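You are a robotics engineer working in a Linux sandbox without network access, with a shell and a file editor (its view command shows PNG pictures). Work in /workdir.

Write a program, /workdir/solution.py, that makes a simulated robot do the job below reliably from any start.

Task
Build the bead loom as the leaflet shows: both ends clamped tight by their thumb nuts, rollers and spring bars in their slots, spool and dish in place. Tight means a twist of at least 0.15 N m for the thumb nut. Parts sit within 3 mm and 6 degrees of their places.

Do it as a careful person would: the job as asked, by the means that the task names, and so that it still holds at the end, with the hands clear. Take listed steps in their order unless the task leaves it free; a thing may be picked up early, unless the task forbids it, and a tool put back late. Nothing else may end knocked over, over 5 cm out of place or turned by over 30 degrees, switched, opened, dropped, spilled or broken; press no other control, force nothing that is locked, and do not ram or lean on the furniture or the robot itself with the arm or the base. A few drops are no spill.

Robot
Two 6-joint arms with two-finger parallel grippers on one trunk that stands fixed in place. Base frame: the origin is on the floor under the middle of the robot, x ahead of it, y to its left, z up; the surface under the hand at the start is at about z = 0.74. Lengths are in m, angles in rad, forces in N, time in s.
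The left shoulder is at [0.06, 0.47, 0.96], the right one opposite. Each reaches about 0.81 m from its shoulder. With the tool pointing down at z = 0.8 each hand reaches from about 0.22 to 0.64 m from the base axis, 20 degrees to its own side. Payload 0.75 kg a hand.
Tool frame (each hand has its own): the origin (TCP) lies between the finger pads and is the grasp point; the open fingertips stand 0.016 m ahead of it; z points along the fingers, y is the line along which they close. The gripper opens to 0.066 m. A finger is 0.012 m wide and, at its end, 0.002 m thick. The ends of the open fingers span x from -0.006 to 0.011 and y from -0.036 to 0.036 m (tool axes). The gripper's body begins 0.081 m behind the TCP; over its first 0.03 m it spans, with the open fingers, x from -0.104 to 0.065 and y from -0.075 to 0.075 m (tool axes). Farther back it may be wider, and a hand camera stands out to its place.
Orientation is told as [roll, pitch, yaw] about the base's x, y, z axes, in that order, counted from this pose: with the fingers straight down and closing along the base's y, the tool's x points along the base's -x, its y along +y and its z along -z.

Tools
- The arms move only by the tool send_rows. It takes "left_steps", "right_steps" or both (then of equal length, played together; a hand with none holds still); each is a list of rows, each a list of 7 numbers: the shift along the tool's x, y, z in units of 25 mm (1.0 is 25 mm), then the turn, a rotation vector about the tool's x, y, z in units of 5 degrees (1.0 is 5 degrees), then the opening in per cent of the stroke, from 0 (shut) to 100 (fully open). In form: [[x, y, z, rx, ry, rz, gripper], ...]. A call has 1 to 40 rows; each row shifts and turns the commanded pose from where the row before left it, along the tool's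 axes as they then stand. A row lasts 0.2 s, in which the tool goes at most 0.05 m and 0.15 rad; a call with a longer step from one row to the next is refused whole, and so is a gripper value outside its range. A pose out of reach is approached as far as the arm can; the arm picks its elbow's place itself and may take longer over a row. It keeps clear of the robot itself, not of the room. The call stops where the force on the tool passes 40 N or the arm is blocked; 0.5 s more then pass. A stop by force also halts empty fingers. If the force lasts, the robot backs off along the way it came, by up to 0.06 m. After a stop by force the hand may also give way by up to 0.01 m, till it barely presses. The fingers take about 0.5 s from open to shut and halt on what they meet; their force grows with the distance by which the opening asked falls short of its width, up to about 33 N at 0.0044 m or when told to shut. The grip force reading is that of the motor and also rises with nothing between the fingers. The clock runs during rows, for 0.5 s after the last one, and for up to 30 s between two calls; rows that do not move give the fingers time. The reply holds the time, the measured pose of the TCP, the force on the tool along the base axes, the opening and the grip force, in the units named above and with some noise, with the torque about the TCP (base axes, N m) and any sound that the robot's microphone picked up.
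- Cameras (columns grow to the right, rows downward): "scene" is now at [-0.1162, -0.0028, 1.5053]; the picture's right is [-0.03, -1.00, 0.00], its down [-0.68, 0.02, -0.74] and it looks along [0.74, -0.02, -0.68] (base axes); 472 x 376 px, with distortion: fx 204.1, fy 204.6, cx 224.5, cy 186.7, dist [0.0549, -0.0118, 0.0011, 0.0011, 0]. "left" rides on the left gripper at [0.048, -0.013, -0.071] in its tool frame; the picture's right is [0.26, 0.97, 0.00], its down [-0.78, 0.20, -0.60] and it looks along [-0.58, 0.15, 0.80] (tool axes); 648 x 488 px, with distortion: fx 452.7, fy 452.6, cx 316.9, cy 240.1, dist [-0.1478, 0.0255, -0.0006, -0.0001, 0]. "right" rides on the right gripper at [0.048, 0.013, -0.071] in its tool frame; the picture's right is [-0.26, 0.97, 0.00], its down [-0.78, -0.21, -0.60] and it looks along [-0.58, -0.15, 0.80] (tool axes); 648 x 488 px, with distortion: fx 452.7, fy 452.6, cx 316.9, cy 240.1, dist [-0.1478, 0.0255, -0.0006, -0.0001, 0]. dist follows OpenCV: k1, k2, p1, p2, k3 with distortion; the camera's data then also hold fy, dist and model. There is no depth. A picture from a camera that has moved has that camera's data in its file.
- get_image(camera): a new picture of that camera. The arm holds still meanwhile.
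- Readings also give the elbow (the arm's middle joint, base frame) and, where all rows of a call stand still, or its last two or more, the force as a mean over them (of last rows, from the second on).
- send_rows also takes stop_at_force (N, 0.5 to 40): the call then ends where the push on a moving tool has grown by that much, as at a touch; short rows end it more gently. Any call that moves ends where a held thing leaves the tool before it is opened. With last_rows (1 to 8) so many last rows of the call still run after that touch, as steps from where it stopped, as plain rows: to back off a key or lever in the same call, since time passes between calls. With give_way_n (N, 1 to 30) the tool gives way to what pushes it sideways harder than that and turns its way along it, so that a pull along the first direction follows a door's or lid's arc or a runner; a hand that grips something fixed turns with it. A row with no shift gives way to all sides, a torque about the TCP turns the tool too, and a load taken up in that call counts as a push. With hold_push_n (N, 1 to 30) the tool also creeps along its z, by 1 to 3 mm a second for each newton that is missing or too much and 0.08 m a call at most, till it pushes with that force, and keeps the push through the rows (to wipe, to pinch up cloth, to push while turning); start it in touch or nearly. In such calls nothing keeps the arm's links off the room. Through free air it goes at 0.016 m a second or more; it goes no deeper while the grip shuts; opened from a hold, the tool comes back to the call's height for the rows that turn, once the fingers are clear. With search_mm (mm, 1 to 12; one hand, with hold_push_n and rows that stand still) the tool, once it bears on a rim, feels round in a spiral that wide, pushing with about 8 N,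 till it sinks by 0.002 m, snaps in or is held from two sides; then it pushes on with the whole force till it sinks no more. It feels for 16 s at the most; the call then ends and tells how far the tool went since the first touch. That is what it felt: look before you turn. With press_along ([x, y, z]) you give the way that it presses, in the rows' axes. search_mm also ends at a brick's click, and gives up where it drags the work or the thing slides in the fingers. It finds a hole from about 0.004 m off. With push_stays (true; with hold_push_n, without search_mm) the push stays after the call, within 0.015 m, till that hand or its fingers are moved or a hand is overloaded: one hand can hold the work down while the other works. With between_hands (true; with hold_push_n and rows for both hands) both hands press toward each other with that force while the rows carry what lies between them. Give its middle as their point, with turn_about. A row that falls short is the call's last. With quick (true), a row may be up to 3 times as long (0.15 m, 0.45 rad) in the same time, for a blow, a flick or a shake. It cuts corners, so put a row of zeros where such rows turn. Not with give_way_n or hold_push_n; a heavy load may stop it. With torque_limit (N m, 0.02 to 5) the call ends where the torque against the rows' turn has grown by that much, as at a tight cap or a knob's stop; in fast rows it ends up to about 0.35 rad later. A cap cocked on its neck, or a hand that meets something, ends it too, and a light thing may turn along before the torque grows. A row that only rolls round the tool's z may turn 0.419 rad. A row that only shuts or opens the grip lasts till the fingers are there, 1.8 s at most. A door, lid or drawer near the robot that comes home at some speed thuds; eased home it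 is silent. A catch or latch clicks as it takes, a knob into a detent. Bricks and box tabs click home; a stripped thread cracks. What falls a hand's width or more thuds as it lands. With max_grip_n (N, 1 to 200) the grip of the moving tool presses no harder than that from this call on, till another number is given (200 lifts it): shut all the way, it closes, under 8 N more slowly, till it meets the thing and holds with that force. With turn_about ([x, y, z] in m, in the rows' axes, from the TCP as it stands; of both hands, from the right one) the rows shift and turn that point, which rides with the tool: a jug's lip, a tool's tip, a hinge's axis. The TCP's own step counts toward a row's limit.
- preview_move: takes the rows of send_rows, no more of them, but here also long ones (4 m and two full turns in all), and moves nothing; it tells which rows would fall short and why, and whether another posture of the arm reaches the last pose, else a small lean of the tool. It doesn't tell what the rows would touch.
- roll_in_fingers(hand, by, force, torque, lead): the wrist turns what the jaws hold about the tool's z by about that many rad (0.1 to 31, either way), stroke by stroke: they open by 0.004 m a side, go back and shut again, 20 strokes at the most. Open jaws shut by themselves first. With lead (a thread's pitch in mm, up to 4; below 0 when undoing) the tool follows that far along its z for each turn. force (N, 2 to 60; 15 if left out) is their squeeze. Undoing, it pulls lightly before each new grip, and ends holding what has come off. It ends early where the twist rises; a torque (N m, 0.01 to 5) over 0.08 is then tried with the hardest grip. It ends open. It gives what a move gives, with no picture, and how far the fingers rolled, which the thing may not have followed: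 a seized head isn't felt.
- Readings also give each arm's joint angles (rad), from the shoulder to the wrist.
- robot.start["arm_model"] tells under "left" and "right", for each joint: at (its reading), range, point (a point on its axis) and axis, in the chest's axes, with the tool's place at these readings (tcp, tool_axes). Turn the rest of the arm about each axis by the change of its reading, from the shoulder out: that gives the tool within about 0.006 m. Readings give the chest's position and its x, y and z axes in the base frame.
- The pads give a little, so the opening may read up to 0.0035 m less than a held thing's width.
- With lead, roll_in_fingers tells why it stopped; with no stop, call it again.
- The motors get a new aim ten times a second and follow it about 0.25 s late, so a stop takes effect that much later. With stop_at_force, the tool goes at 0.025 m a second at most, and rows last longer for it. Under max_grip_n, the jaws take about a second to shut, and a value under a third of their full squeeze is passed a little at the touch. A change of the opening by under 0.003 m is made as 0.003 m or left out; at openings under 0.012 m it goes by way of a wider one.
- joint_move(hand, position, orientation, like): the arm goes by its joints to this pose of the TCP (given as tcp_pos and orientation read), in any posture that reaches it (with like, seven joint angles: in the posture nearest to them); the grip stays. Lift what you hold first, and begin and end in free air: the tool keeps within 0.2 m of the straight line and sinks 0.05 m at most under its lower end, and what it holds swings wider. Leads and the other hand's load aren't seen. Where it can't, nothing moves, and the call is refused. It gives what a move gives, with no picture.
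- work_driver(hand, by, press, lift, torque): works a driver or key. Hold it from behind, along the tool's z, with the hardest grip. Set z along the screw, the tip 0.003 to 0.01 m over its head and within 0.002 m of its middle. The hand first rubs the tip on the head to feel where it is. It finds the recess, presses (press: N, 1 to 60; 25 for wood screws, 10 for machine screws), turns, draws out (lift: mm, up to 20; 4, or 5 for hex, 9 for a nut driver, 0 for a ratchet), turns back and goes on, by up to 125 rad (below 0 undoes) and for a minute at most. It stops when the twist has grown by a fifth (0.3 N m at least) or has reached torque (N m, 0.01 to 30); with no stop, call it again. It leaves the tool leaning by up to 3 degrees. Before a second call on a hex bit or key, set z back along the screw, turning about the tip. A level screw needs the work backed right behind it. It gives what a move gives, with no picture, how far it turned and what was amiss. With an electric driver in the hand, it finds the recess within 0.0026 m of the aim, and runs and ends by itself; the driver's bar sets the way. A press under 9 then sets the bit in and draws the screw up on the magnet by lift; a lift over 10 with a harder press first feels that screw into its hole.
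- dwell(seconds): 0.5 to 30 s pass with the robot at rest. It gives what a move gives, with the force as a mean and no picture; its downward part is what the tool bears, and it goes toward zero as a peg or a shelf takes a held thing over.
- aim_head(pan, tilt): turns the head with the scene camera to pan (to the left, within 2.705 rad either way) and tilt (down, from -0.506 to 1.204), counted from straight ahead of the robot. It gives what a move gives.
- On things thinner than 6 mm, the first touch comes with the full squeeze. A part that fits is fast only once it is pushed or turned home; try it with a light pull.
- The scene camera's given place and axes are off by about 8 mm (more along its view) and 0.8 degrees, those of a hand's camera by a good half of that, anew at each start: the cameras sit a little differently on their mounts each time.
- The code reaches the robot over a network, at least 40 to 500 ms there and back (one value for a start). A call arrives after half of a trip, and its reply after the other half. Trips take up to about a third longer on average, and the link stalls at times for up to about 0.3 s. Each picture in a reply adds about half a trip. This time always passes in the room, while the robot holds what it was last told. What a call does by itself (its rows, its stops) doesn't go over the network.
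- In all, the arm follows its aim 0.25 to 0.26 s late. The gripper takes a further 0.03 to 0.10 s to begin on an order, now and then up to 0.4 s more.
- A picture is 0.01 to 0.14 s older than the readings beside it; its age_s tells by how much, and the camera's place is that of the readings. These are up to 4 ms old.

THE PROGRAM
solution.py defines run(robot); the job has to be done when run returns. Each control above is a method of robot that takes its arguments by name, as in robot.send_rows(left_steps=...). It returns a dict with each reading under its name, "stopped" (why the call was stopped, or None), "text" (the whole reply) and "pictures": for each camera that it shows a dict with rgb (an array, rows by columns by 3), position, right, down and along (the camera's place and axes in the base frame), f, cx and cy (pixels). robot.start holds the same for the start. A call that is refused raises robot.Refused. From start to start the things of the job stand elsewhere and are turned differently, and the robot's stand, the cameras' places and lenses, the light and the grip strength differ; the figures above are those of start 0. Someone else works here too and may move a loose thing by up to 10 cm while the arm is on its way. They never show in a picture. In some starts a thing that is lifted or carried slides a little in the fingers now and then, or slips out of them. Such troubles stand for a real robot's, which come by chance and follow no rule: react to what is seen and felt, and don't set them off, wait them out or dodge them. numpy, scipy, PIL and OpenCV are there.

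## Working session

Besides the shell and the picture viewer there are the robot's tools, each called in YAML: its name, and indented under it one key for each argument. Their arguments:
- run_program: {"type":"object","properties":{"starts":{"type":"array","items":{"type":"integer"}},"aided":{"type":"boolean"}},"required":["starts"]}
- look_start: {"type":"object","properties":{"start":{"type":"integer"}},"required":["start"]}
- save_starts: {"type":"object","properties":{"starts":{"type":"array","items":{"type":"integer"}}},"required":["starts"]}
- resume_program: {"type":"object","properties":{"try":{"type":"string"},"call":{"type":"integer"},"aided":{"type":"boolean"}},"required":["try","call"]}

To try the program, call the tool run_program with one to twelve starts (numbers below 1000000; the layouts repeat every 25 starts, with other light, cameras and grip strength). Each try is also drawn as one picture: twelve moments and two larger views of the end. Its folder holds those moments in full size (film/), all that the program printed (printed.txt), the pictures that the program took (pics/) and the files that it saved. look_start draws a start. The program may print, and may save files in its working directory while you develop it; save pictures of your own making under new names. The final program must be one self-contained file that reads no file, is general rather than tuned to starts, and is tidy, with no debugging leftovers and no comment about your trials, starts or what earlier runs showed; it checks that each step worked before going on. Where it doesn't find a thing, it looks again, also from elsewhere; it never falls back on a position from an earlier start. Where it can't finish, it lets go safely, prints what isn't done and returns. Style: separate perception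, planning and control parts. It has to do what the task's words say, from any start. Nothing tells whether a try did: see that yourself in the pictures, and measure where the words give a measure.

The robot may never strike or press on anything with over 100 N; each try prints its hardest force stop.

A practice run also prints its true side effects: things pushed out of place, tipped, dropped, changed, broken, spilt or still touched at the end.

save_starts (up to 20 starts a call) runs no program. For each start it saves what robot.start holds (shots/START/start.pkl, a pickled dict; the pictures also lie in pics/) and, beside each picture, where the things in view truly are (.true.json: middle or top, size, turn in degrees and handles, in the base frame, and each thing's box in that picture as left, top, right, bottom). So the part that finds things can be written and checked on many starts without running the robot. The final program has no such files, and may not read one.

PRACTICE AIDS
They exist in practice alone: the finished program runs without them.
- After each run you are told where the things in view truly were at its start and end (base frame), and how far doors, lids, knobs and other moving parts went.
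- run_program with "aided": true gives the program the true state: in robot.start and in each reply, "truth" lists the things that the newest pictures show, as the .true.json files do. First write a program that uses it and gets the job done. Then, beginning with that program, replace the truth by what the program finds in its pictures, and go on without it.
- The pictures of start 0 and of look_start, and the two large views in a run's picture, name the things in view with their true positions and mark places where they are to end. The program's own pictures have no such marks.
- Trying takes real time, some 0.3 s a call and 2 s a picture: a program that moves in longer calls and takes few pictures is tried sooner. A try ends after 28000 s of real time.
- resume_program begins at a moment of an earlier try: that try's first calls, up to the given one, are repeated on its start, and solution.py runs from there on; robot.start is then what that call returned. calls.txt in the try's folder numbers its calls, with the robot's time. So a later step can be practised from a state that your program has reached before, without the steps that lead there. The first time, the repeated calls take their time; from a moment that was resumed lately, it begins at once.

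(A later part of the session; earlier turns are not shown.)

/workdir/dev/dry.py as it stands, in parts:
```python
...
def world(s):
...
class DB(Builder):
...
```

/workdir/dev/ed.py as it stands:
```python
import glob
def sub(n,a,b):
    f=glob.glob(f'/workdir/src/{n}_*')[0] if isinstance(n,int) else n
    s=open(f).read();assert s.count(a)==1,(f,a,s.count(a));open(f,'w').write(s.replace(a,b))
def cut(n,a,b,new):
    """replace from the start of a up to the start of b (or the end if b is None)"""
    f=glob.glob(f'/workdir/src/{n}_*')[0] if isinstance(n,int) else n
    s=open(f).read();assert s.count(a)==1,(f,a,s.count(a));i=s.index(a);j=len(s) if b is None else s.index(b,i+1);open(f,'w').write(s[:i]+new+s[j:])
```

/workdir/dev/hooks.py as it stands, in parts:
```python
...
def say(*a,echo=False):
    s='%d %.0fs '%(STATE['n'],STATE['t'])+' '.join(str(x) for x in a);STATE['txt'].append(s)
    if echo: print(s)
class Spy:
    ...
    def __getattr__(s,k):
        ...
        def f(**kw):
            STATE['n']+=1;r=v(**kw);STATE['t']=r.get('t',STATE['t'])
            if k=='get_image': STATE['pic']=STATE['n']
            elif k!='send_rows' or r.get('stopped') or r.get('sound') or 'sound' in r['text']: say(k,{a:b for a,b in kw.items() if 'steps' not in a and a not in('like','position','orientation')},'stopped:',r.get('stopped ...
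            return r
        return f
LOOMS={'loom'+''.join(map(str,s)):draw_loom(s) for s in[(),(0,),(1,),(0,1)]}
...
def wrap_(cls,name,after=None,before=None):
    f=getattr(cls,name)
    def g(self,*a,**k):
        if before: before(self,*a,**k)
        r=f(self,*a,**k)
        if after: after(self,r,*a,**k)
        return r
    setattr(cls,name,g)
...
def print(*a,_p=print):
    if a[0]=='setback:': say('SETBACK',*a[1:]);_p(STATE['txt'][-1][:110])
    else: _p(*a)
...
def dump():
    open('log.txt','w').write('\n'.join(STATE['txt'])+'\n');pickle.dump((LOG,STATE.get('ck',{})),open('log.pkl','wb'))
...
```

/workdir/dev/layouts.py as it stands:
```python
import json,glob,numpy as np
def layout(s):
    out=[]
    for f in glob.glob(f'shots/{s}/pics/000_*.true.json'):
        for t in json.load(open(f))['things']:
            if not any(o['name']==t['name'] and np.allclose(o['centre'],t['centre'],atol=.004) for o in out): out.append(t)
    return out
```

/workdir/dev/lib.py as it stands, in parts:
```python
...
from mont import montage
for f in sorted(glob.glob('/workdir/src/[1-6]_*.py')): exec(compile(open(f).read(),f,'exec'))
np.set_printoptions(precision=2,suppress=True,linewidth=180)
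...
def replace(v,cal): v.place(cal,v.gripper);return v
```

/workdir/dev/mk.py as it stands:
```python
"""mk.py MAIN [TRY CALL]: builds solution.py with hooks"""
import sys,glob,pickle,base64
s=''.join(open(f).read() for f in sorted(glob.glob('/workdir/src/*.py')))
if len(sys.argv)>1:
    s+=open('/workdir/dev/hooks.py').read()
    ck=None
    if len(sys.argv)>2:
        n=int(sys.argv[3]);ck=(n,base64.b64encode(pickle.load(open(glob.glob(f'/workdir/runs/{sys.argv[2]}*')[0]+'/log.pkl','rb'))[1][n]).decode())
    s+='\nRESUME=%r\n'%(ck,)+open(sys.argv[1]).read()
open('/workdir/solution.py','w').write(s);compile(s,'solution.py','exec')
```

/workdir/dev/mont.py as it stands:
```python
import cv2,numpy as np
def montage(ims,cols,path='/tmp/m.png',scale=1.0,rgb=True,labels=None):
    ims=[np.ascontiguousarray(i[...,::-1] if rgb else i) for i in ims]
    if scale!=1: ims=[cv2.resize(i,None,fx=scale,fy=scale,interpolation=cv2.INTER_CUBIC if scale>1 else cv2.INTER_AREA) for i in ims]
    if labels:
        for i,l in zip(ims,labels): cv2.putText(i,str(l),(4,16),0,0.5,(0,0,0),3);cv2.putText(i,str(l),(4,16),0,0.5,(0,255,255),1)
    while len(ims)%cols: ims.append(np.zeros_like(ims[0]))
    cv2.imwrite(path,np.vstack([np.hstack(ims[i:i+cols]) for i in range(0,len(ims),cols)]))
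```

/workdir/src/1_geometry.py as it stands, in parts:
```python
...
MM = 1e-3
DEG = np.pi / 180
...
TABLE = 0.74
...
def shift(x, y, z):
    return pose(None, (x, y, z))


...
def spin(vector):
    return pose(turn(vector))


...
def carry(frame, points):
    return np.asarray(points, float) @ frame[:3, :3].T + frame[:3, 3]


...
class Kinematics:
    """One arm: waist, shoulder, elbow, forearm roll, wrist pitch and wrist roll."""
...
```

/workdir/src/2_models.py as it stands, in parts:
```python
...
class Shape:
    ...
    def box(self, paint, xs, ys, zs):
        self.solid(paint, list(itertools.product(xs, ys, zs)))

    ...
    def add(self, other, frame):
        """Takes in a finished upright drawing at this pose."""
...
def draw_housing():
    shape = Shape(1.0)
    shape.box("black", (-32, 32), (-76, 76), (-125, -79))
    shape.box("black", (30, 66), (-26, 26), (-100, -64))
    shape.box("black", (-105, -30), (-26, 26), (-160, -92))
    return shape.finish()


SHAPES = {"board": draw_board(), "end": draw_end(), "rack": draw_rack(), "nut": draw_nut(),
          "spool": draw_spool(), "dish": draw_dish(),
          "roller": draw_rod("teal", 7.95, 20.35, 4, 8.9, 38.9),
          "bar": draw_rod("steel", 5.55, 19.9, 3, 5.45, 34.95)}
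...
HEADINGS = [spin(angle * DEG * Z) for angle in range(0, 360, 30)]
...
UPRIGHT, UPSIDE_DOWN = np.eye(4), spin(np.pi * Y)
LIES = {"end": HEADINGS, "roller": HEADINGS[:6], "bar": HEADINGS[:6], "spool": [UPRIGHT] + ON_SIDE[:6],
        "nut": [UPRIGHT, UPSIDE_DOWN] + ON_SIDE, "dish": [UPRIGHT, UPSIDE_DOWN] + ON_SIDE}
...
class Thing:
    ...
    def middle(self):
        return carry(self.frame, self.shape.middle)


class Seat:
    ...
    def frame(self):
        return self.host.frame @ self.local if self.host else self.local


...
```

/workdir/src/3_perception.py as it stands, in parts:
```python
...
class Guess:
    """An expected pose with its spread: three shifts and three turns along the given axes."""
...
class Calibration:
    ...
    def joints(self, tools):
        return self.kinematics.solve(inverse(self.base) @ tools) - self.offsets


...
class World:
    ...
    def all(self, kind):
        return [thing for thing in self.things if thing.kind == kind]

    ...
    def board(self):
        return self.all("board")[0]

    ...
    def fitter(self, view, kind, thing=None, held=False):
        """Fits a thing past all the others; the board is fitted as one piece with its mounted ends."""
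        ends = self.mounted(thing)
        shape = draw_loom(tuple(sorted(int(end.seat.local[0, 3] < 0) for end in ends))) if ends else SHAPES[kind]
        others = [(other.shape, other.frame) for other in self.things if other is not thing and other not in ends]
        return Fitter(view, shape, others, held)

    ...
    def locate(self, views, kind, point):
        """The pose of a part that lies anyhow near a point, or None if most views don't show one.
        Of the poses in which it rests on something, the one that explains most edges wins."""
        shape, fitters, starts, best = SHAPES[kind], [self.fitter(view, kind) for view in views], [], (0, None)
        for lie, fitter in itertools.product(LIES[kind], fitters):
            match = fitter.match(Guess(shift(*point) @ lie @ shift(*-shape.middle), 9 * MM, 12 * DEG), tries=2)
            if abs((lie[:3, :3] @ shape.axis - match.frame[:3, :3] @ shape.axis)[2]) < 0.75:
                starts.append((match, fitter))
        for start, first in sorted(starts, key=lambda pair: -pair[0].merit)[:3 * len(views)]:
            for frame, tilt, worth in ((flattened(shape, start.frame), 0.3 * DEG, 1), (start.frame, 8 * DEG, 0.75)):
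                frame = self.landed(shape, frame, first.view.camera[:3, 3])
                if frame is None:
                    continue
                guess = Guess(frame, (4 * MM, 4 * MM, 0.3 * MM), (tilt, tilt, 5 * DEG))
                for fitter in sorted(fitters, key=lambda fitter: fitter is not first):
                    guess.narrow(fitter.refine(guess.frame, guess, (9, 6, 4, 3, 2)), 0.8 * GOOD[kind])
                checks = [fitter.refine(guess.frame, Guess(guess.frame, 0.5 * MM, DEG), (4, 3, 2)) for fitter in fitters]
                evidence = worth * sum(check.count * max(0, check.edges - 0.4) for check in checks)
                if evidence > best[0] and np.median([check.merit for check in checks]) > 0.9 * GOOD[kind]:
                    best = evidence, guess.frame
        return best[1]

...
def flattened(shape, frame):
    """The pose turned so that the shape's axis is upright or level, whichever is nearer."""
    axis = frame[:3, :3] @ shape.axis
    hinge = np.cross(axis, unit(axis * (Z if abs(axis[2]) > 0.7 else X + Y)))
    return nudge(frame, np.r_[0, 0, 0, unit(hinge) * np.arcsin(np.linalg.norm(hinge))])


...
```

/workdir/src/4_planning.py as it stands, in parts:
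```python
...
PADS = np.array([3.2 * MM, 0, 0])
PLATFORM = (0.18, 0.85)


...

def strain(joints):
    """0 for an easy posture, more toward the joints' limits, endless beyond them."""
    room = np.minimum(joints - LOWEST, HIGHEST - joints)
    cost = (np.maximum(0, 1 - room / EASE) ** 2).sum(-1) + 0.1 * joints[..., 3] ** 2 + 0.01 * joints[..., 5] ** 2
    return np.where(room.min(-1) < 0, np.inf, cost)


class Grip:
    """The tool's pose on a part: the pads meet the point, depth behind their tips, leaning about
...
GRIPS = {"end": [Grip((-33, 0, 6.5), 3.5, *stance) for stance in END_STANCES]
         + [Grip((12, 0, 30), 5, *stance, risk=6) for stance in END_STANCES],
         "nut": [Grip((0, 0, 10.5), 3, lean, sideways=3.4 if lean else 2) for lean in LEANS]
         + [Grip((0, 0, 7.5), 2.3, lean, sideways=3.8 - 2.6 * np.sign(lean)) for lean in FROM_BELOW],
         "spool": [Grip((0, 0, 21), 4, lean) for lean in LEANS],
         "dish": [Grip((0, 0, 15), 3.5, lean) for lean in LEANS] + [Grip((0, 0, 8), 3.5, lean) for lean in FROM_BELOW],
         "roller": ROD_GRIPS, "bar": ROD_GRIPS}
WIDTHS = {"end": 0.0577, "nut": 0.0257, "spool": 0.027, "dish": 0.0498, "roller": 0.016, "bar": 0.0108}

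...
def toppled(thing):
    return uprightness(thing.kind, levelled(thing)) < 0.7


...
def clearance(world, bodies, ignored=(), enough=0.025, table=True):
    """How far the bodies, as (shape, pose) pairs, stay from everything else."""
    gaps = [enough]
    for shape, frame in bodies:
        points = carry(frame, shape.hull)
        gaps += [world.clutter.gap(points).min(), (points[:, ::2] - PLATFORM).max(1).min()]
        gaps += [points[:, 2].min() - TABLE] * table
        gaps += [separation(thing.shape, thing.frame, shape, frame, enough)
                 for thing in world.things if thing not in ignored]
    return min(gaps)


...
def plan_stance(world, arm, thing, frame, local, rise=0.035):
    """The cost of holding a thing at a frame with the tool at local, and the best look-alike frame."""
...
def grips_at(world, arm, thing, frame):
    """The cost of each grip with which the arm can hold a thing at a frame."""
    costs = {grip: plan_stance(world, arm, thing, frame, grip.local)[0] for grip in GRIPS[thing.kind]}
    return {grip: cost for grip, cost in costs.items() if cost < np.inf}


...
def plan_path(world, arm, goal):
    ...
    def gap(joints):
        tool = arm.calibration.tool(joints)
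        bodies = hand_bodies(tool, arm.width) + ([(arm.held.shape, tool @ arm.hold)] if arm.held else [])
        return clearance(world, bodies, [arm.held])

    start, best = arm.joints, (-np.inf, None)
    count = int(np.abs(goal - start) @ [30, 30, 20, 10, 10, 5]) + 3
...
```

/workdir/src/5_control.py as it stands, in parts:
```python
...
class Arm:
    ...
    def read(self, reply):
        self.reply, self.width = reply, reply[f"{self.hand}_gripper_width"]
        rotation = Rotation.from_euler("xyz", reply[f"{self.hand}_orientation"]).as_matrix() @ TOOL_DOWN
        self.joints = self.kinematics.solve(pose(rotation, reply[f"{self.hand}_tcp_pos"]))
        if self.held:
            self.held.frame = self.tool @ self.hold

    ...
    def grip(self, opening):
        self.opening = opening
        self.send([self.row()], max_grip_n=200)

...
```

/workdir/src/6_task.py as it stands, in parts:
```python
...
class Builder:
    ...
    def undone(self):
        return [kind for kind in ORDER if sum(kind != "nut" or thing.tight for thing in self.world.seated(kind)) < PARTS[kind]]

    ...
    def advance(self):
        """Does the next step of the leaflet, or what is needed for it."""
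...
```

View /tmp/m.png

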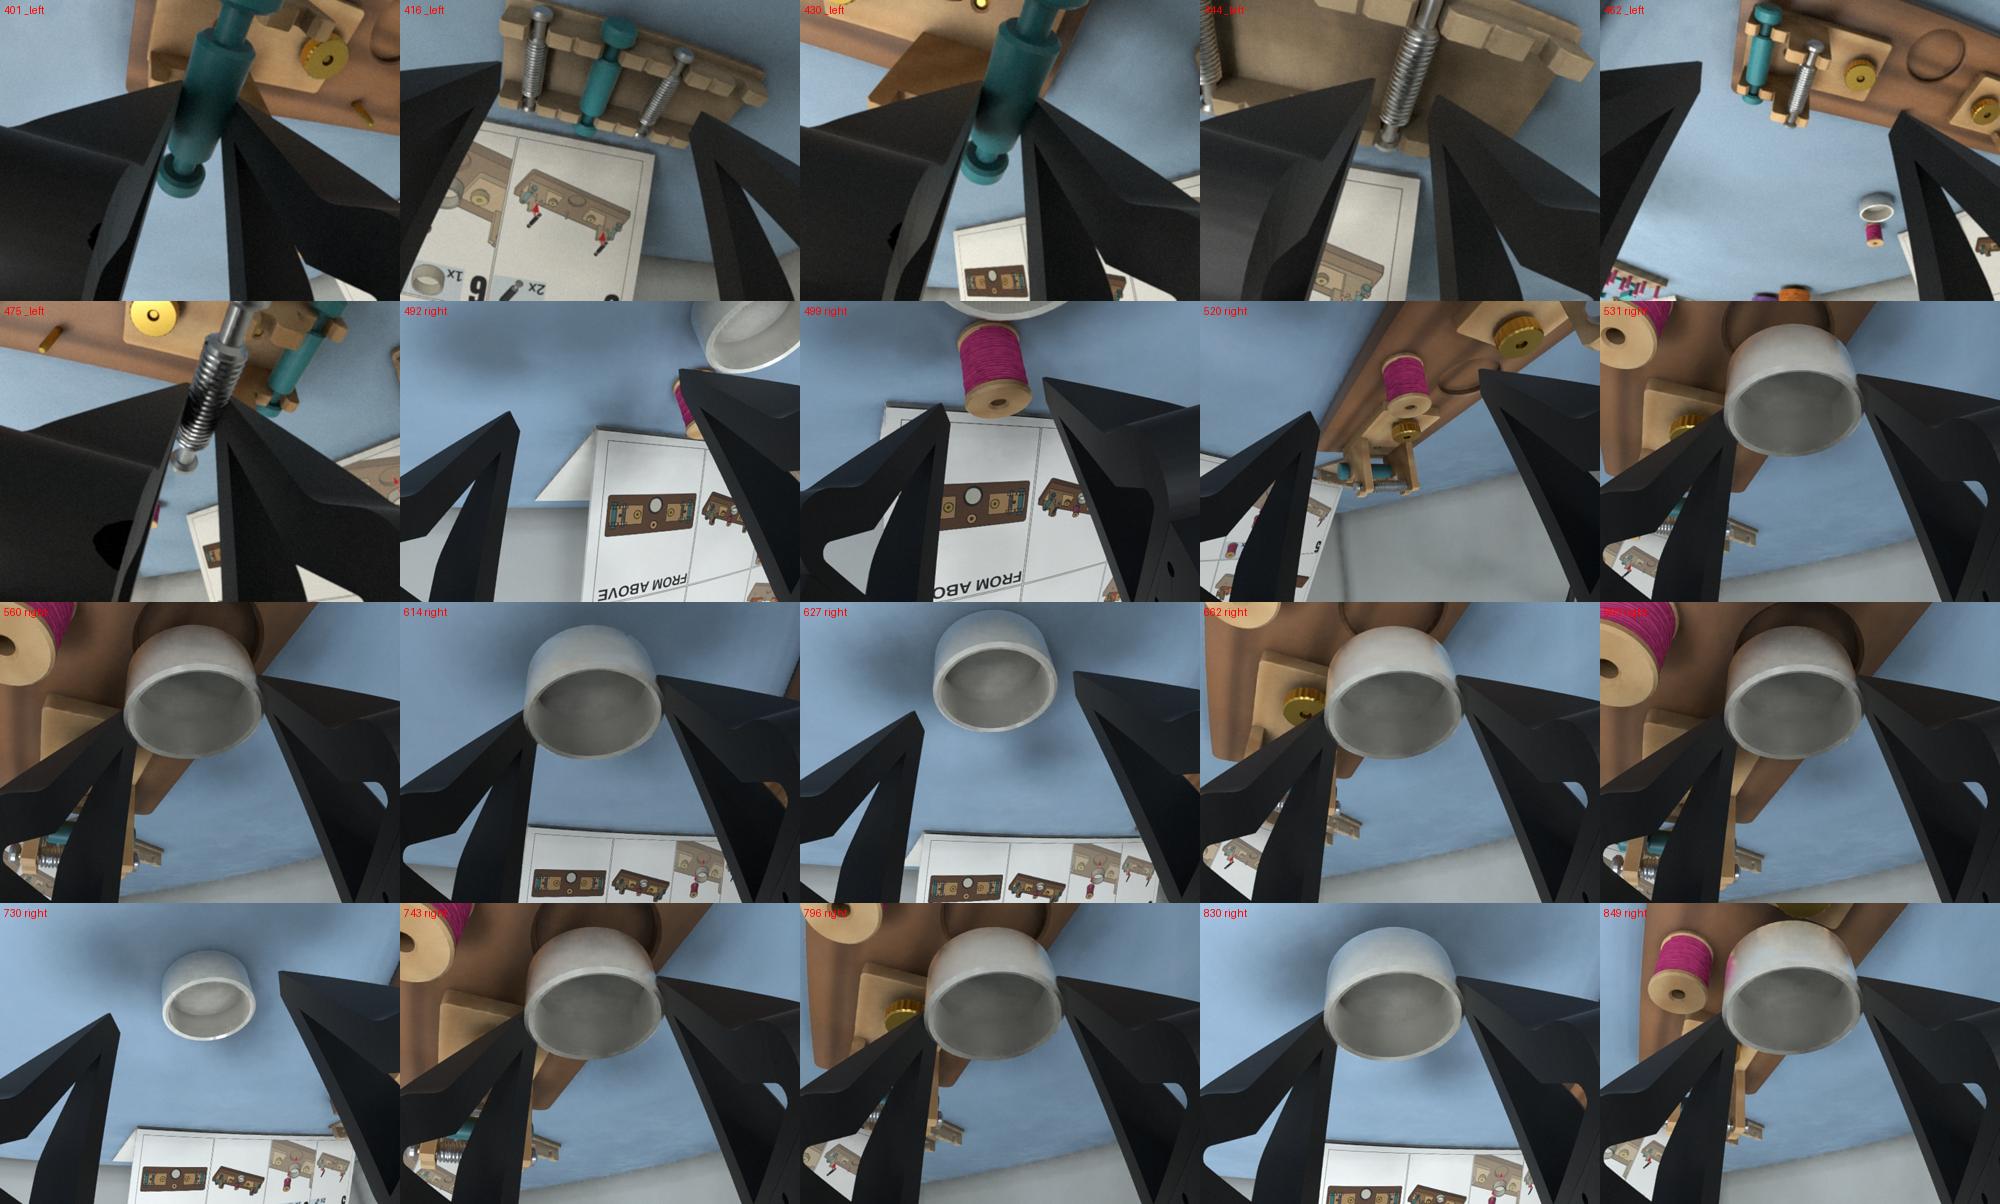

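```bash
cd /workdir/dev; cat > /tmp/e.py <<'EOF'
from ed import *
sub(2,'''    shape.box("black", (-105, -30), (-26, 26), (-160, -92))
''','''    shape.box("black", (-105, -30), (-26, 26), (-160, -92))
    shape.box("black", (-30, 30), (-35, 35), (-230, -125))
''')
sub(2,'''LIES = {"end": HEADINGS, "roller"''','''END_TILTS = [spin(tilt * DEG) for tilt in (0 * Y, 90 * Y, 141.5 * Y, 180 * Y, 90 * X, -90 * X)]
LIES = {"end": [heading @ tilt for tilt in END_TILTS for heading in HEADINGS],
        "roller"''')
sub(3,'''    """The pose turned so that the shape's axis is upright or level, whichever is nearer."""
    axis = frame[:3, :3] @ shape.axis
''','''    """The pose turned so that the shape's axis is upright or level, whichever is nearer.
    For an end, that is the steepest of its three axes."""
    axis = frame[:3, np.abs(frame[2, :3]).argmax()] if shape is SHAPES["end"] else frame[:3, :3] @ shape.axis
''')
sub(3,'''            match = fitter.match(Guess(shift(*point) @ lie @ shift(*-shape.middle), 9 * MM, 12 * DEG), tries=2)
''','''            guess = Guess(shift(*point) @ lie @ shift(*-shape.middle), max(9 * MM, 0.2 * shape.radius), 12 * DEG)
            match = fitter.match(guess, tries=2)
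''')
sub(4,'''PLATFORM = (0.18, 0.85)
''','''
# The front and top of the robot's platform, and how far it reaches to either side, where a wall may stand.
PLATFORM = (0.18, 0.85)
HALF_WIDTH = 0.585
''')
sub(4,'''def strain(joints):
    """0 for an easy posture, more toward the joints' limits, endless beyond them."""
''','''def elbow_room(joints):
    """How much farther an elbow that leans back may stand out to the side."""
    return 0.06 - Kinematics.UPPER * np.abs(np.sin(joints[..., 0])) * np.maximum(0, -np.sin(joints[..., 1]))


def strain(joints):
    """0 for an easy posture, more toward the joints' limits, endless beyond them."""
''')
sub(4,"    return np.where(room.min(-1) < 0, np.inf, cost)","    return np.where((room.min(-1) < 0) | (elbow_room(joints) < 0.01), np.inf, cost)")
sub(4,'''        gaps += [points[:, 2].min() - TABLE] * table
''','''        gaps += [HALF_WIDTH - np.abs(points[:, 1]).max()] + [points[:, 2].min() - TABLE] * table
''')
sub(4,"        return clearance(world, bodies, [arm.held])\n\n    start, best","        return min(clearance(world, bodies, [arm.held]), elbow_room(joints))\n\n    start, best")
sub(4,'''WIDTHS = {"end"''','''
# A toppled end is taken across its plate, or along its upper wall, which is as long as the plate is wide.
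RIGHTING = {"end": [Grip((-33, 0, 6.8), 1.5, way * lean, 90 - way * 90) for way in (1, -1) for lean in (45, 55, 90, 135)]
            + [Grip((26.7, -25 * way * side, 25), 3, way * lean, 90 * side)
               for way in (1, -1) for side in (1, -1) for lean in (35, 45, 55, 90)]}
WIDTHS = {"end"''')
sub(4,'''    costs = {grip: plan_stance(world, arm, thing, frame, grip.local)[0] for grip in GRIPS[thing.kind]}
''','''    grips = (toppled(thing) and RIGHTING.get(thing.kind)) or GRIPS[thing.kind]
    costs = {grip: plan_stance(world, arm, thing, frame, grip.local)[0] for grip in grips}
''')
EOF
PYTHONPATH=. python /tmp/e.py; grep -n "LIES = " -A4 ../src/2_models.py; cat dry.py | head -60; cat ck.py; cat drops.py | head -40
```

```text
282:LIES = {"end": [heading @ tilt for tilt in END_TILTS for heading in HEADINGS],
283-        "roller": HEADINGS[:6], "bar": HEADINGS[:6], "spool": [UPRIGHT] + ON_SIDE[:6],
284-        "nut": [UPRIGHT, UPSIDE_DOWN] + ON_SIDE, "dish": [UPRIGHT, UPSIDE_DOWN] + ON_SIDE}
285-
286-# The poses that a fit may mistake for the right one.
from lib import *
from layouts import layout
NM={'bead loom board':'board','bead loom end':'end','thumb nut':'nut','warp spool':'spool','bead dish':'dish'}
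class FA:
    def __init__(s,h):
        s.hand=h;s.calibration=Calibration(h,np.eye(4));s.held=None;s.width=.066;s.kinematics=Kinematics(h)
        s.joints=s.calibration.joints(pose(TOOL_DOWN,[.3,.4 if h=='left' else -.4,.98]))
def world(s):
    L=layout(s);W=World()
    for t in L:
        if t['name'] in NM: W.add(NM[t['name']],level(*t['centre'][:2],TABLE,t['yaw']*DEG))
    R=[t for t in L if t['name']=='warp roller'];B=[t for t in L if t['name']=='spring bar'];yaw=R[0]['yaw']*DEG
    d=np.array([np.cos(yaw),np.sin(yaw)]);c=np.mean([t['centre'][:2] for t in R],0)
    sg=np.sign((np.mean([t['centre'][:2] for t in B],0)-c)@d) or 1;c=c+sg*.019*d
    rack=W.add('rack',level(*c,TABLE,yaw))
    for x,k in zip(RACK_SLOTS,['roller','bar']*2): W.add(k,rack.frame@level(sg*x*MM,0,.016 if k=='roller' else .015,np.pi/2))
    W.clutter.distances=np.where(np.abs(W.clutter.points[...,1]-.08)<.2,.7,.9)-W.clutter.points[...,0]
    return W
class DB(Builder):
    def __init__(s,W): s.world=W;s.arms=[FA(h) for h in HANDS];s.out=[]
    def carry_out(s,m):
        c,f=plan_stance(s.world,m.arm,m.thing,m.seat.frame,m.grip.local);lean=np.degrees(np.arcsin(m.grip.local[0,2]))
        s.out.append('%s%s%s%.1f/%d'%(m.arm.hand[0].upper(),m.thing.kind[:2]+'*'*bool(m.grip.risk),'' if m.seat.host else '>(%.2f %.2f)'%tuple(f[:2,3]),m.cost,round(lean)))
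        s.world.put(m.thing,m.seat)
    def slide_board(s,arm,e,grip,goal):
        W=s.world;b=W.board.frame;W.move(W.board,goal);o=offset(b,W.board.frame)
        s.out.append('[%s %.2f %.2f d%.2f %d]'%(arm.hand[0],*W.board.frame[:2,3],np.linalg.norm(o[:2]),o[5]/DEG))
    def tighten(s,nut): s.out.append('T'+plan_tightening(s.arms,nut)[0].hand[0]);nut.twists=[1]*9
    def search(s,kind):
        s.out.append('?'+kind);raise Setback('missing')
if __name__=='__main__':
  for s in map(int,sys.argv[1:]) if sys.argv[1:] else range(25):
    b=DB(world(s));t0=time.time()
    try:
        for i in range(24):
            if not b.undone(): break
            b.advance()
    except Setback as e: b.out.append('!!! %s'%e)
    print(s,'%.0fs'%(time.time()-t0),' '.join(b.out),flush=True)
from show import *
import io,zlib
def loadck(t,n):
    d=glob.glob(f'/workdir/runs/{t}*')[0];data=pickle.load(open(d+'/log.pkl','rb'))[1][n]
    u=pickle.Unpickler(io.BytesIO(zlib.decompress(data)))
    u.persistent_load=lambda k:None if k=='robot' or k.startswith('view:') else globals()[k[6:]] if k.startswith('class:') else SHAPES[k]
    return u.load()
from ck import *
def drops(run='031'):
    for d in sorted(glob.glob(f'/workdir/runs/{run}_*')):
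        t=d.split('/')[-1];L=pickle.load(open(d+'/log.pkl','rb'))[0]
        for e in L:
            if e['tag']=='drop' and e['truth'] and len(e['views'])==5: yield t,d,e
if __name__=='__main__':
    ims=[];lab=[]
    for t,d,e in drops():
        c=e['truth']['centre']
        if e['kind'] in RODS and c[2]>.752 or e['truth']['tilt'] not in(0,90,180):
            v=getview(d,e['views'][2]['no'],e['views'][2]);u=v.pixels(np.array(c)).astype(int)
            im=np.pad(np.uint8(np.clip(v.image,0,255)),((200,200),(200,200),(0,0)))[u[1]+40:u[1]+360,u[0]+20:u[0]+380];ims.append(im);lab.append(f"{t[9:]} {e['kind']} {e['n']}")
    montage(ims,5,labels=lab)
```

```bash
cd /workdir/dev; sed -i 's/nut.twists=\[1\]\*9/nut.twists=[1]*12/' dry.py; sed 's#/workdir/src/#/workdir/src_bak_041/#' lib.py > /tmp/lib_old.py; mkdir -p /tmp/old; cp /tmp/lib_old.py /tmp/old/lib.py; cp dry.py layouts.py /tmp/old/; (cd /tmp/old; OMP_NUM_THREADS=1 python dry.py > /tmp/dry_old.txt 2>&1) & OMP_NUM_THREADS=1 python dry.py > /tmp/dry_new.txt 2>&1; wait; diff <(cut -d' ' -f1,3- /tmp/dry_old.txt) <(cut -d' ' -f1,3- /tmp/dry_new.txt); cut -d' ' -f2 /tmp/dry_old.txt | tr '\n' ' '; echo; cut -d' ' -f2 /tmp/dry_new.txt | tr '\n' ' '; grep -c '!!!' /tmp/dry_new.txt
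```

```text
2c2
<  File "/tmp/old/dry.py", line 33, in <module>
---
>  File "/workdir/dev/dry.py", line 33, in <module>
5c5
<  File "/tmp/old/dry.py", line 12, in world
---
>  File "/workdir/dev/dry.py", line 12, in world
(most       list 
(most       list 0
```

```bash
cd /workdir/dev; cat > dry_top.py <<'EOF'
from dry import *
rng=np.random.default_rng(int(sys.argv[1]));T0=time.time()
while time.time()-T0<float(sys.argv[2]):
    s=int(rng.integers(25));W=world(s);e=W.all('end')[rng.integers(2)];k=int(rng.choice([1,1,1,2,3,4,5]))
    for _ in range(100):
        lie=spin(rng.uniform(0,6.3)*Z)@END_TILTS[k];p=e.middle[:2]+(W.board.middle[:2]-e.middle[:2])*rng.uniform(0,.7)+rng.normal(0,.03,2)
        f=shift(*(p-carry(lie,e.shape.middle)[:2]),TABLE-carry(lie,e.shape.hull)[:,2].min())@lie
        if clearance(W,[(e.shape,f)],[e],table=False)>0.002: break
    e.frame=f;e.height=f[2,3];b=DB(W);t0=time.time()
    try:
        for i in range(9):
            if 'end' not in b.undone(): break
            b.advance()
        else: b.out.append('!!! loop')
    except Setback as x: b.out.append('!!! %s'%x)
    print(s,'tilt',k,p,'%.0fs'%(time.time()-t0),' '.join(b.out),flush=True)
EOF
(OMP_NUM_THREADS=1 timeout 240 python dry_top.py 1 120 > /tmp/a1.txt 2>&1 &  OMP_NUM_THREADS=1 timeout 240 python dry_top.py 2 120 > /tmp/a2.txt 2>&1; wait); cat /tmp/a1.txt /tmp/a2.txt | cut -c1-200
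```

```text
Traceback (most recent call last):
  File "/workdir/dev/dry_top.py", line 4, in <module>
    s=int(rng.integers(25));W=world(s);e=W.all('end')[rng.integers(2)];k=int(rng.choice([1,1,1,2,3,4,5]))
                              ~~~~~^^^
  File "/workdir/dev/dry.py", line 12, in world
    R=[t for t in L if t['name']=='warp roller'];B=[t for t in L if t['name']=='spring bar'];yaw=R[0]['yaw']*DEG
                                                                                                 ~^^^
IndexError: list index out of range
Traceback (most recent call last):
  File "/workdir/dev/dry_top.py", line 4, in <module>
    s=int(rng.integers(25));W=world(s);e=W.all('end')[rng.integers(2)];k=int(rng.choice([1,1,1,2,3,4,5]))
                              ~~~~~^^^
  File "/workdir/dev/dry.py", line 12, in world
    R=[t for t in L if t['name']=='warp roller'];B=[t for t in L if t['name']=='spring bar'];yaw=R[0]['yaw']*DEG
                                                                                                 ~^^^
IndexError: list index out of range
```

```bash
cd /workdir/dev; cat layouts.py; ls ../shots/0 ../shots/0/pics; python -c "
from layouts import layout
for s in (0,1,5): print([t['name'] for t in layout(s)])"; ls *dry*
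```

```text
import json,glob,numpy as np
def layout(s):
    out=[]
    for f in glob.glob(f'shots/{s}/pics/000_*.true.json'):
        for t in json.load(open(f))['things']:
            if not any(o['name']==t['name'] and np.allclose(o['centre'],t['centre'],atol=.004) for o in out): out.append(t)
    return out
../shots/0:
pics
start.pkl

../shots/0/pics:
000_left.json
000_left.png
000_left.true.json
000_right.json
000_right.png
000_right.true.json
000_scene.json
000_scene.png
000_scene.true.json
[]
[]
[]
dry.py
dry_top.py
```

```bash
cd /workdir/dev; sed -i "s#f'shots/#f'/workdir/shots/#" layouts.py; cp layouts.py /tmp/old/; (cd /tmp/old; OMP_NUM_THREADS=1 timeout 500 python dry.py > /tmp/dry_old.txt 2>&1) & OMP_NUM_THREADS=1 timeout 500 python dry.py > /tmp/dry_new.txt 2>&1; wait; diff <(cut -d' ' -f1,3- /tmp/dry_old.txt) <(cut -d' ' -f1,3- /tmp/dry_new.txt); cut -d' ' -f2 /tmp/dry_old.txt | tr '\n' ' '; echo; cut -d' ' -f2 /tmp/dry_new.txt | tr '\n' ' '; grep -c '!!!' /tmp/dry_new.txt
```

```text
5s 7s 5s 4s 3s 4s 4s 3s 3s 4s 4s 3s 5s 3s 8s 3s 5s 8s 4s 5s 5s 4s 4s 5s 4s 
5s 7s 5s 4s 3s 5s 4s 4s 4s 4s 5s 3s 6s 3s 8s 3s 5s 8s 5s 5s 6s 5s 4s 5s 5s 0
```

```bash
cd /workdir/dev; (OMP_NUM_THREADS=1 timeout 240 python dry_top.py 1 120 > /tmp/a1.txt 2>&1 &  OMP_NUM_THREADS=1 timeout 240 python dry_top.py 2 120 > /tmp/a2.txt 2>&1; wait); cat /tmp/a1.txt /tmp/a2.txt | cut -c1-200
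```

```text
11 tilt 4 [ 0.34 -0.2 ] 2s Len*>(0.28 0.04)4.1/0 Ren1.4/0 [r 0.39 0.04 d0.10 22] Ren>(0.31 -0.24)0.9/0 Ren*>(0.27 0.13)5.4/-15 Len1.5/0
23 tilt 1 [ 0.38 -0.01] 26s Len1.4/0 [l 0.40 0.13 d0.06 7] Len>(0.39 0.39)2.3/45 Len1.5/0
2 tilt 4 [ 0.43 -0.08] 29s Len1.7/0 [l 0.39 0.08 d0.07 59] Len>(0.40 0.35)1.4/0 Len1.4/0
24 tilt 4 [ 0.53 -0.27] 1s Len1.9/0 [r 0.42 0.07 d0.07 22] Ren>(0.35 -0.22)0.8/0 Ren*>(0.27 0.13)5.3/-15 Len1.5/0
16 tilt 5 [ 0.4  -0.12] 3s Len1.5/0 [r 0.38 0.05 d0.04 14] Ren>(0.42 -0.27)2.0/0 Ren*>(0.28 0.13)5.4/24 Len1.5/0
18 tilt 1 [ 0.39 -0.12] 27s Len2.8/-24 [l 0.40 0.10 d0.03 15] Ren>(0.39 -0.18)2.3/45 Ren*>(0.29 0.20)6.5/-35 Len1.5/0
16 tilt 4 [ 0.35 -0.26] 2s Len1.5/0 [r 0.38 0.05 d0.04 14] Ren>(0.33 -0.27)0.7/0 Ren*>(0.27 0.15)5.9/-15 Len1.4/0
21 tilt 4 [0.41 0.26] 1s Ren3.6/-15 [l 0.39 0.04 d0.08 45] Len>(0.29 0.21)0.9/0 Len1.5/0
21 tilt 5 [ 0.43 -0.13] 2s Len1.4/0 [l 0.40 0.05 d0.06 45] Ren>(0.27 -0.22)1.1/0 Ren*>(0.28 0.13)4.8/24 Len1.5/0
24 tilt 3 [ 0.51 -0.22] 0s Len1.9/0 [r 0.42 0.07 d0.07 22] !!! the end or its place is out of reach
11 tilt 1 [ 0.32 -0.18] 3s Len*>(0.28 0.04)4.1/0 Ren1.4/0 [r 0.39 0.05 d0.11 22] Ren>(0.37 -0.21)2.1/45 Ren*>(0.27 0.15)4.7/-24 Len1.5/0
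16 tilt 1 [0.36 0.3 ] 1s Ren1.6/0 [r 0.38 0.05 d0.04 14] Len>(0.40 0.25)2.1/45 Len1.5/0
0 tilt 4 [ 0.44 -0.14] 29s Len1.5/0 [l 0.40 0.06 d0.06 14] Ren>(0.39 -0.14)5.0/0 Ren>(0.31 -0.22)0.8/0 Ren*>(0.27 0.15)5.8/-15 Len1.5/0
20 tilt 1 [0.5 0.4] 1s Ren2.0/-12 [r 0.41 0.06 d0.06 14] Len>(0.39 0.23)2.2/45 Len1.5/0
7 tilt 1 [ 0.4  -0.06] 56s Len1.4/0 [l 0.40 0.10 d0.05 45] Ren>(0.34 -0.09)6.3/90 Ren>(0.33 -0.15)2.2/45 Len*>(0.28 0.20)4.8/-35 Len1.5/0
6 tilt 4 [0.46 0.25] 25s Ren*>(0.27 -0.04)4.1/0 Len1.4/0 [l 0.33 0.12 d0.13 -60] Len>(0.46 0.23)5.2/0 Len>(0.37 0.37)0.8/0 Len1.4/0
10 tilt 3 [ 0.4  -0.23] 44s Len1.4/0 [l 0.42 0.08 d0.04 29] Ren>(0.39 -0.15)6.5/45 Ren>(0.31 -0.16)2.2/45 Ren*>(0.28 0.13)4.7/24 Len1.5/0
```

```bash
cd /workdir/dev; python - <<'EOF'
s=open('hooks.py').read()
s=s.replace("            return r\n        return f","            for l in r.get('text','').split('\\n'):\n                if ('leant' in l or 'hardest' in l or 'struck' in l or 'bump' in l) and l not in STATE.setdefault('seen',set()): STATE['seen'].add(l);say('CONTACT',l[:160])\n            return r\n        return f")
open('hooks.py','w').write(s)
EOF
cat > m20.py <<'EOF'
class Enough(BaseException): pass
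PATIENCE=3
_adv=Builder.advance
def advance(b):
    if 'end' not in b.undone(): raise Enough
    return _adv(b)
Builder.advance=advance
wrap_(World,'locate',lambda w,r,views,kind,p:say('LOCATE',len(views),kind,p*1e3,None if r is None else (r[:3,3]*1e3,r[2,:3])))
_run=run
class Fresh(Spy):
    def __getattr__(s,k): return s.__dict__['st'] if k=='start' else Spy.__getattr__(s,k)
def run(robot):
    R=Fresh(robot);a=robot.get_image(camera='left');c=robot.get_image(camera='right')
    R.__dict__['st']={**robot.start,**c,'pictures':{**a['pictures'],**c['pictures']}};STATE['n']=72
    try: _run(R)
    except Enough: say('ends placed',echo=True)
    except Exception: say(traceback.format_exc()[-500:],echo=True)
    dump()
EOF
cd ..; python dev/mk.py dev/m20.py
```

```text
(no output)
```

resume_program:
  try: "041_start217"
  call: 70

```text
start 217: the program ran to its end; ended at 504 s after 204 calls; force stops 0; side effects: none; picture: runs/043_start217/film.png
truly, at the start (base frame, m): bead loom board middle [0.48, 0.07, 0.763], turned -2.0 degrees; bead loom end middle [0.32, 0.225, 0.771], turned 39.0 degrees; warp roller middle [0.551, 0.305, 0.756], turned -65.0 degrees; spring bar middle [0.566, 0.271, 0.755], turned -65.0 degrees; bead loom end middle [0.458, -0.12, 0.771], turned 176.0 degrees; warp roller middle [0.582, 0.236, 0.756], turned -65.0 degrees; spring bar middle [0.598, 0.202, 0.755], turned -65.0 degrees; bead dish middle [0.626, -0.334, 0.751], turned -149.0 degrees; warp spool middle [0.502, -0.211, 0.757], turned 1.0 degrees; thumb nut middle [0.566, -0.169, 0.747], turned -97.0 degrees; thumb nut middle [0.452, -0.252, 0.747], turned 134.0 degrees; roller rest middle [0.575, 0.253, 0.752], turned -65.0 degrees; bead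 loom leaflet middle [0.775, 0.101, 0.873], turned -88.0 degrees
truly, at the end (base frame, m): bead loom board middle [0.397, 0.034, 0.763], turned 32.0 degrees; bead loom end middle [0.483, 0.088, 0.792], turned 33.0 degrees; warp roller middle [0.551, 0.305, 0.756], turned -65.0 degrees; spring bar middle [0.566, 0.271, 0.755], turned -65.0 degrees; bead loom end middle [0.311, -0.021, 0.792], turned -147.0 degrees; warp roller middle [0.582, 0.236, 0.756], turned -65.0 degrees; spring bar middle [0.598, 0.202, 0.755], turned -65.0 degrees; bead dish middle [0.626, -0.334, 0.751], turned -149.0 degrees; warp spool middle [0.502, -0.211, 0.757], turned 1.0 degrees; thumb nut middle [0.566, -0.169, 0.747], turned -97.0 degrees; thumb nut middle [0.452, -0.252, 0.747], turned 134.0 degrees; roller rest middle [0.575, 0.253, 0.752], turned -65.0 degrees; bead loom leaflet middle [0.775, 0.101, 0.873], turned -88.0 degrees
274 504s ends placed
```

```bash
cd /workdir; ls; ls runs | tail -20; grep -c "" src/*.py; grep CONTACT runs/043_start217/log.txt | head
```

```text
dev
final_039.py
final_041.py
pics
runs
shots
solution.py
src
src_bak_024
src_bak_030
src_bak_032
src_bak_033
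src_bak_035
src_bak_038
src_bak_041
start0
039_start210
039_start211
040_start109
040_start114
040_start117
040_start127
041_start212
041_start213
041_start214
041_start215
041_start216
041_start217
041_start218
041_start219
041_start220
041_start221
041_start222
041_start223
042_start217
043_start217
src/1_geometry.py:139
src/2_models.py:351
src/3_perception.py:650
src/4_planning.py:364
src/5_control.py:169
src/6_task.py:482
```

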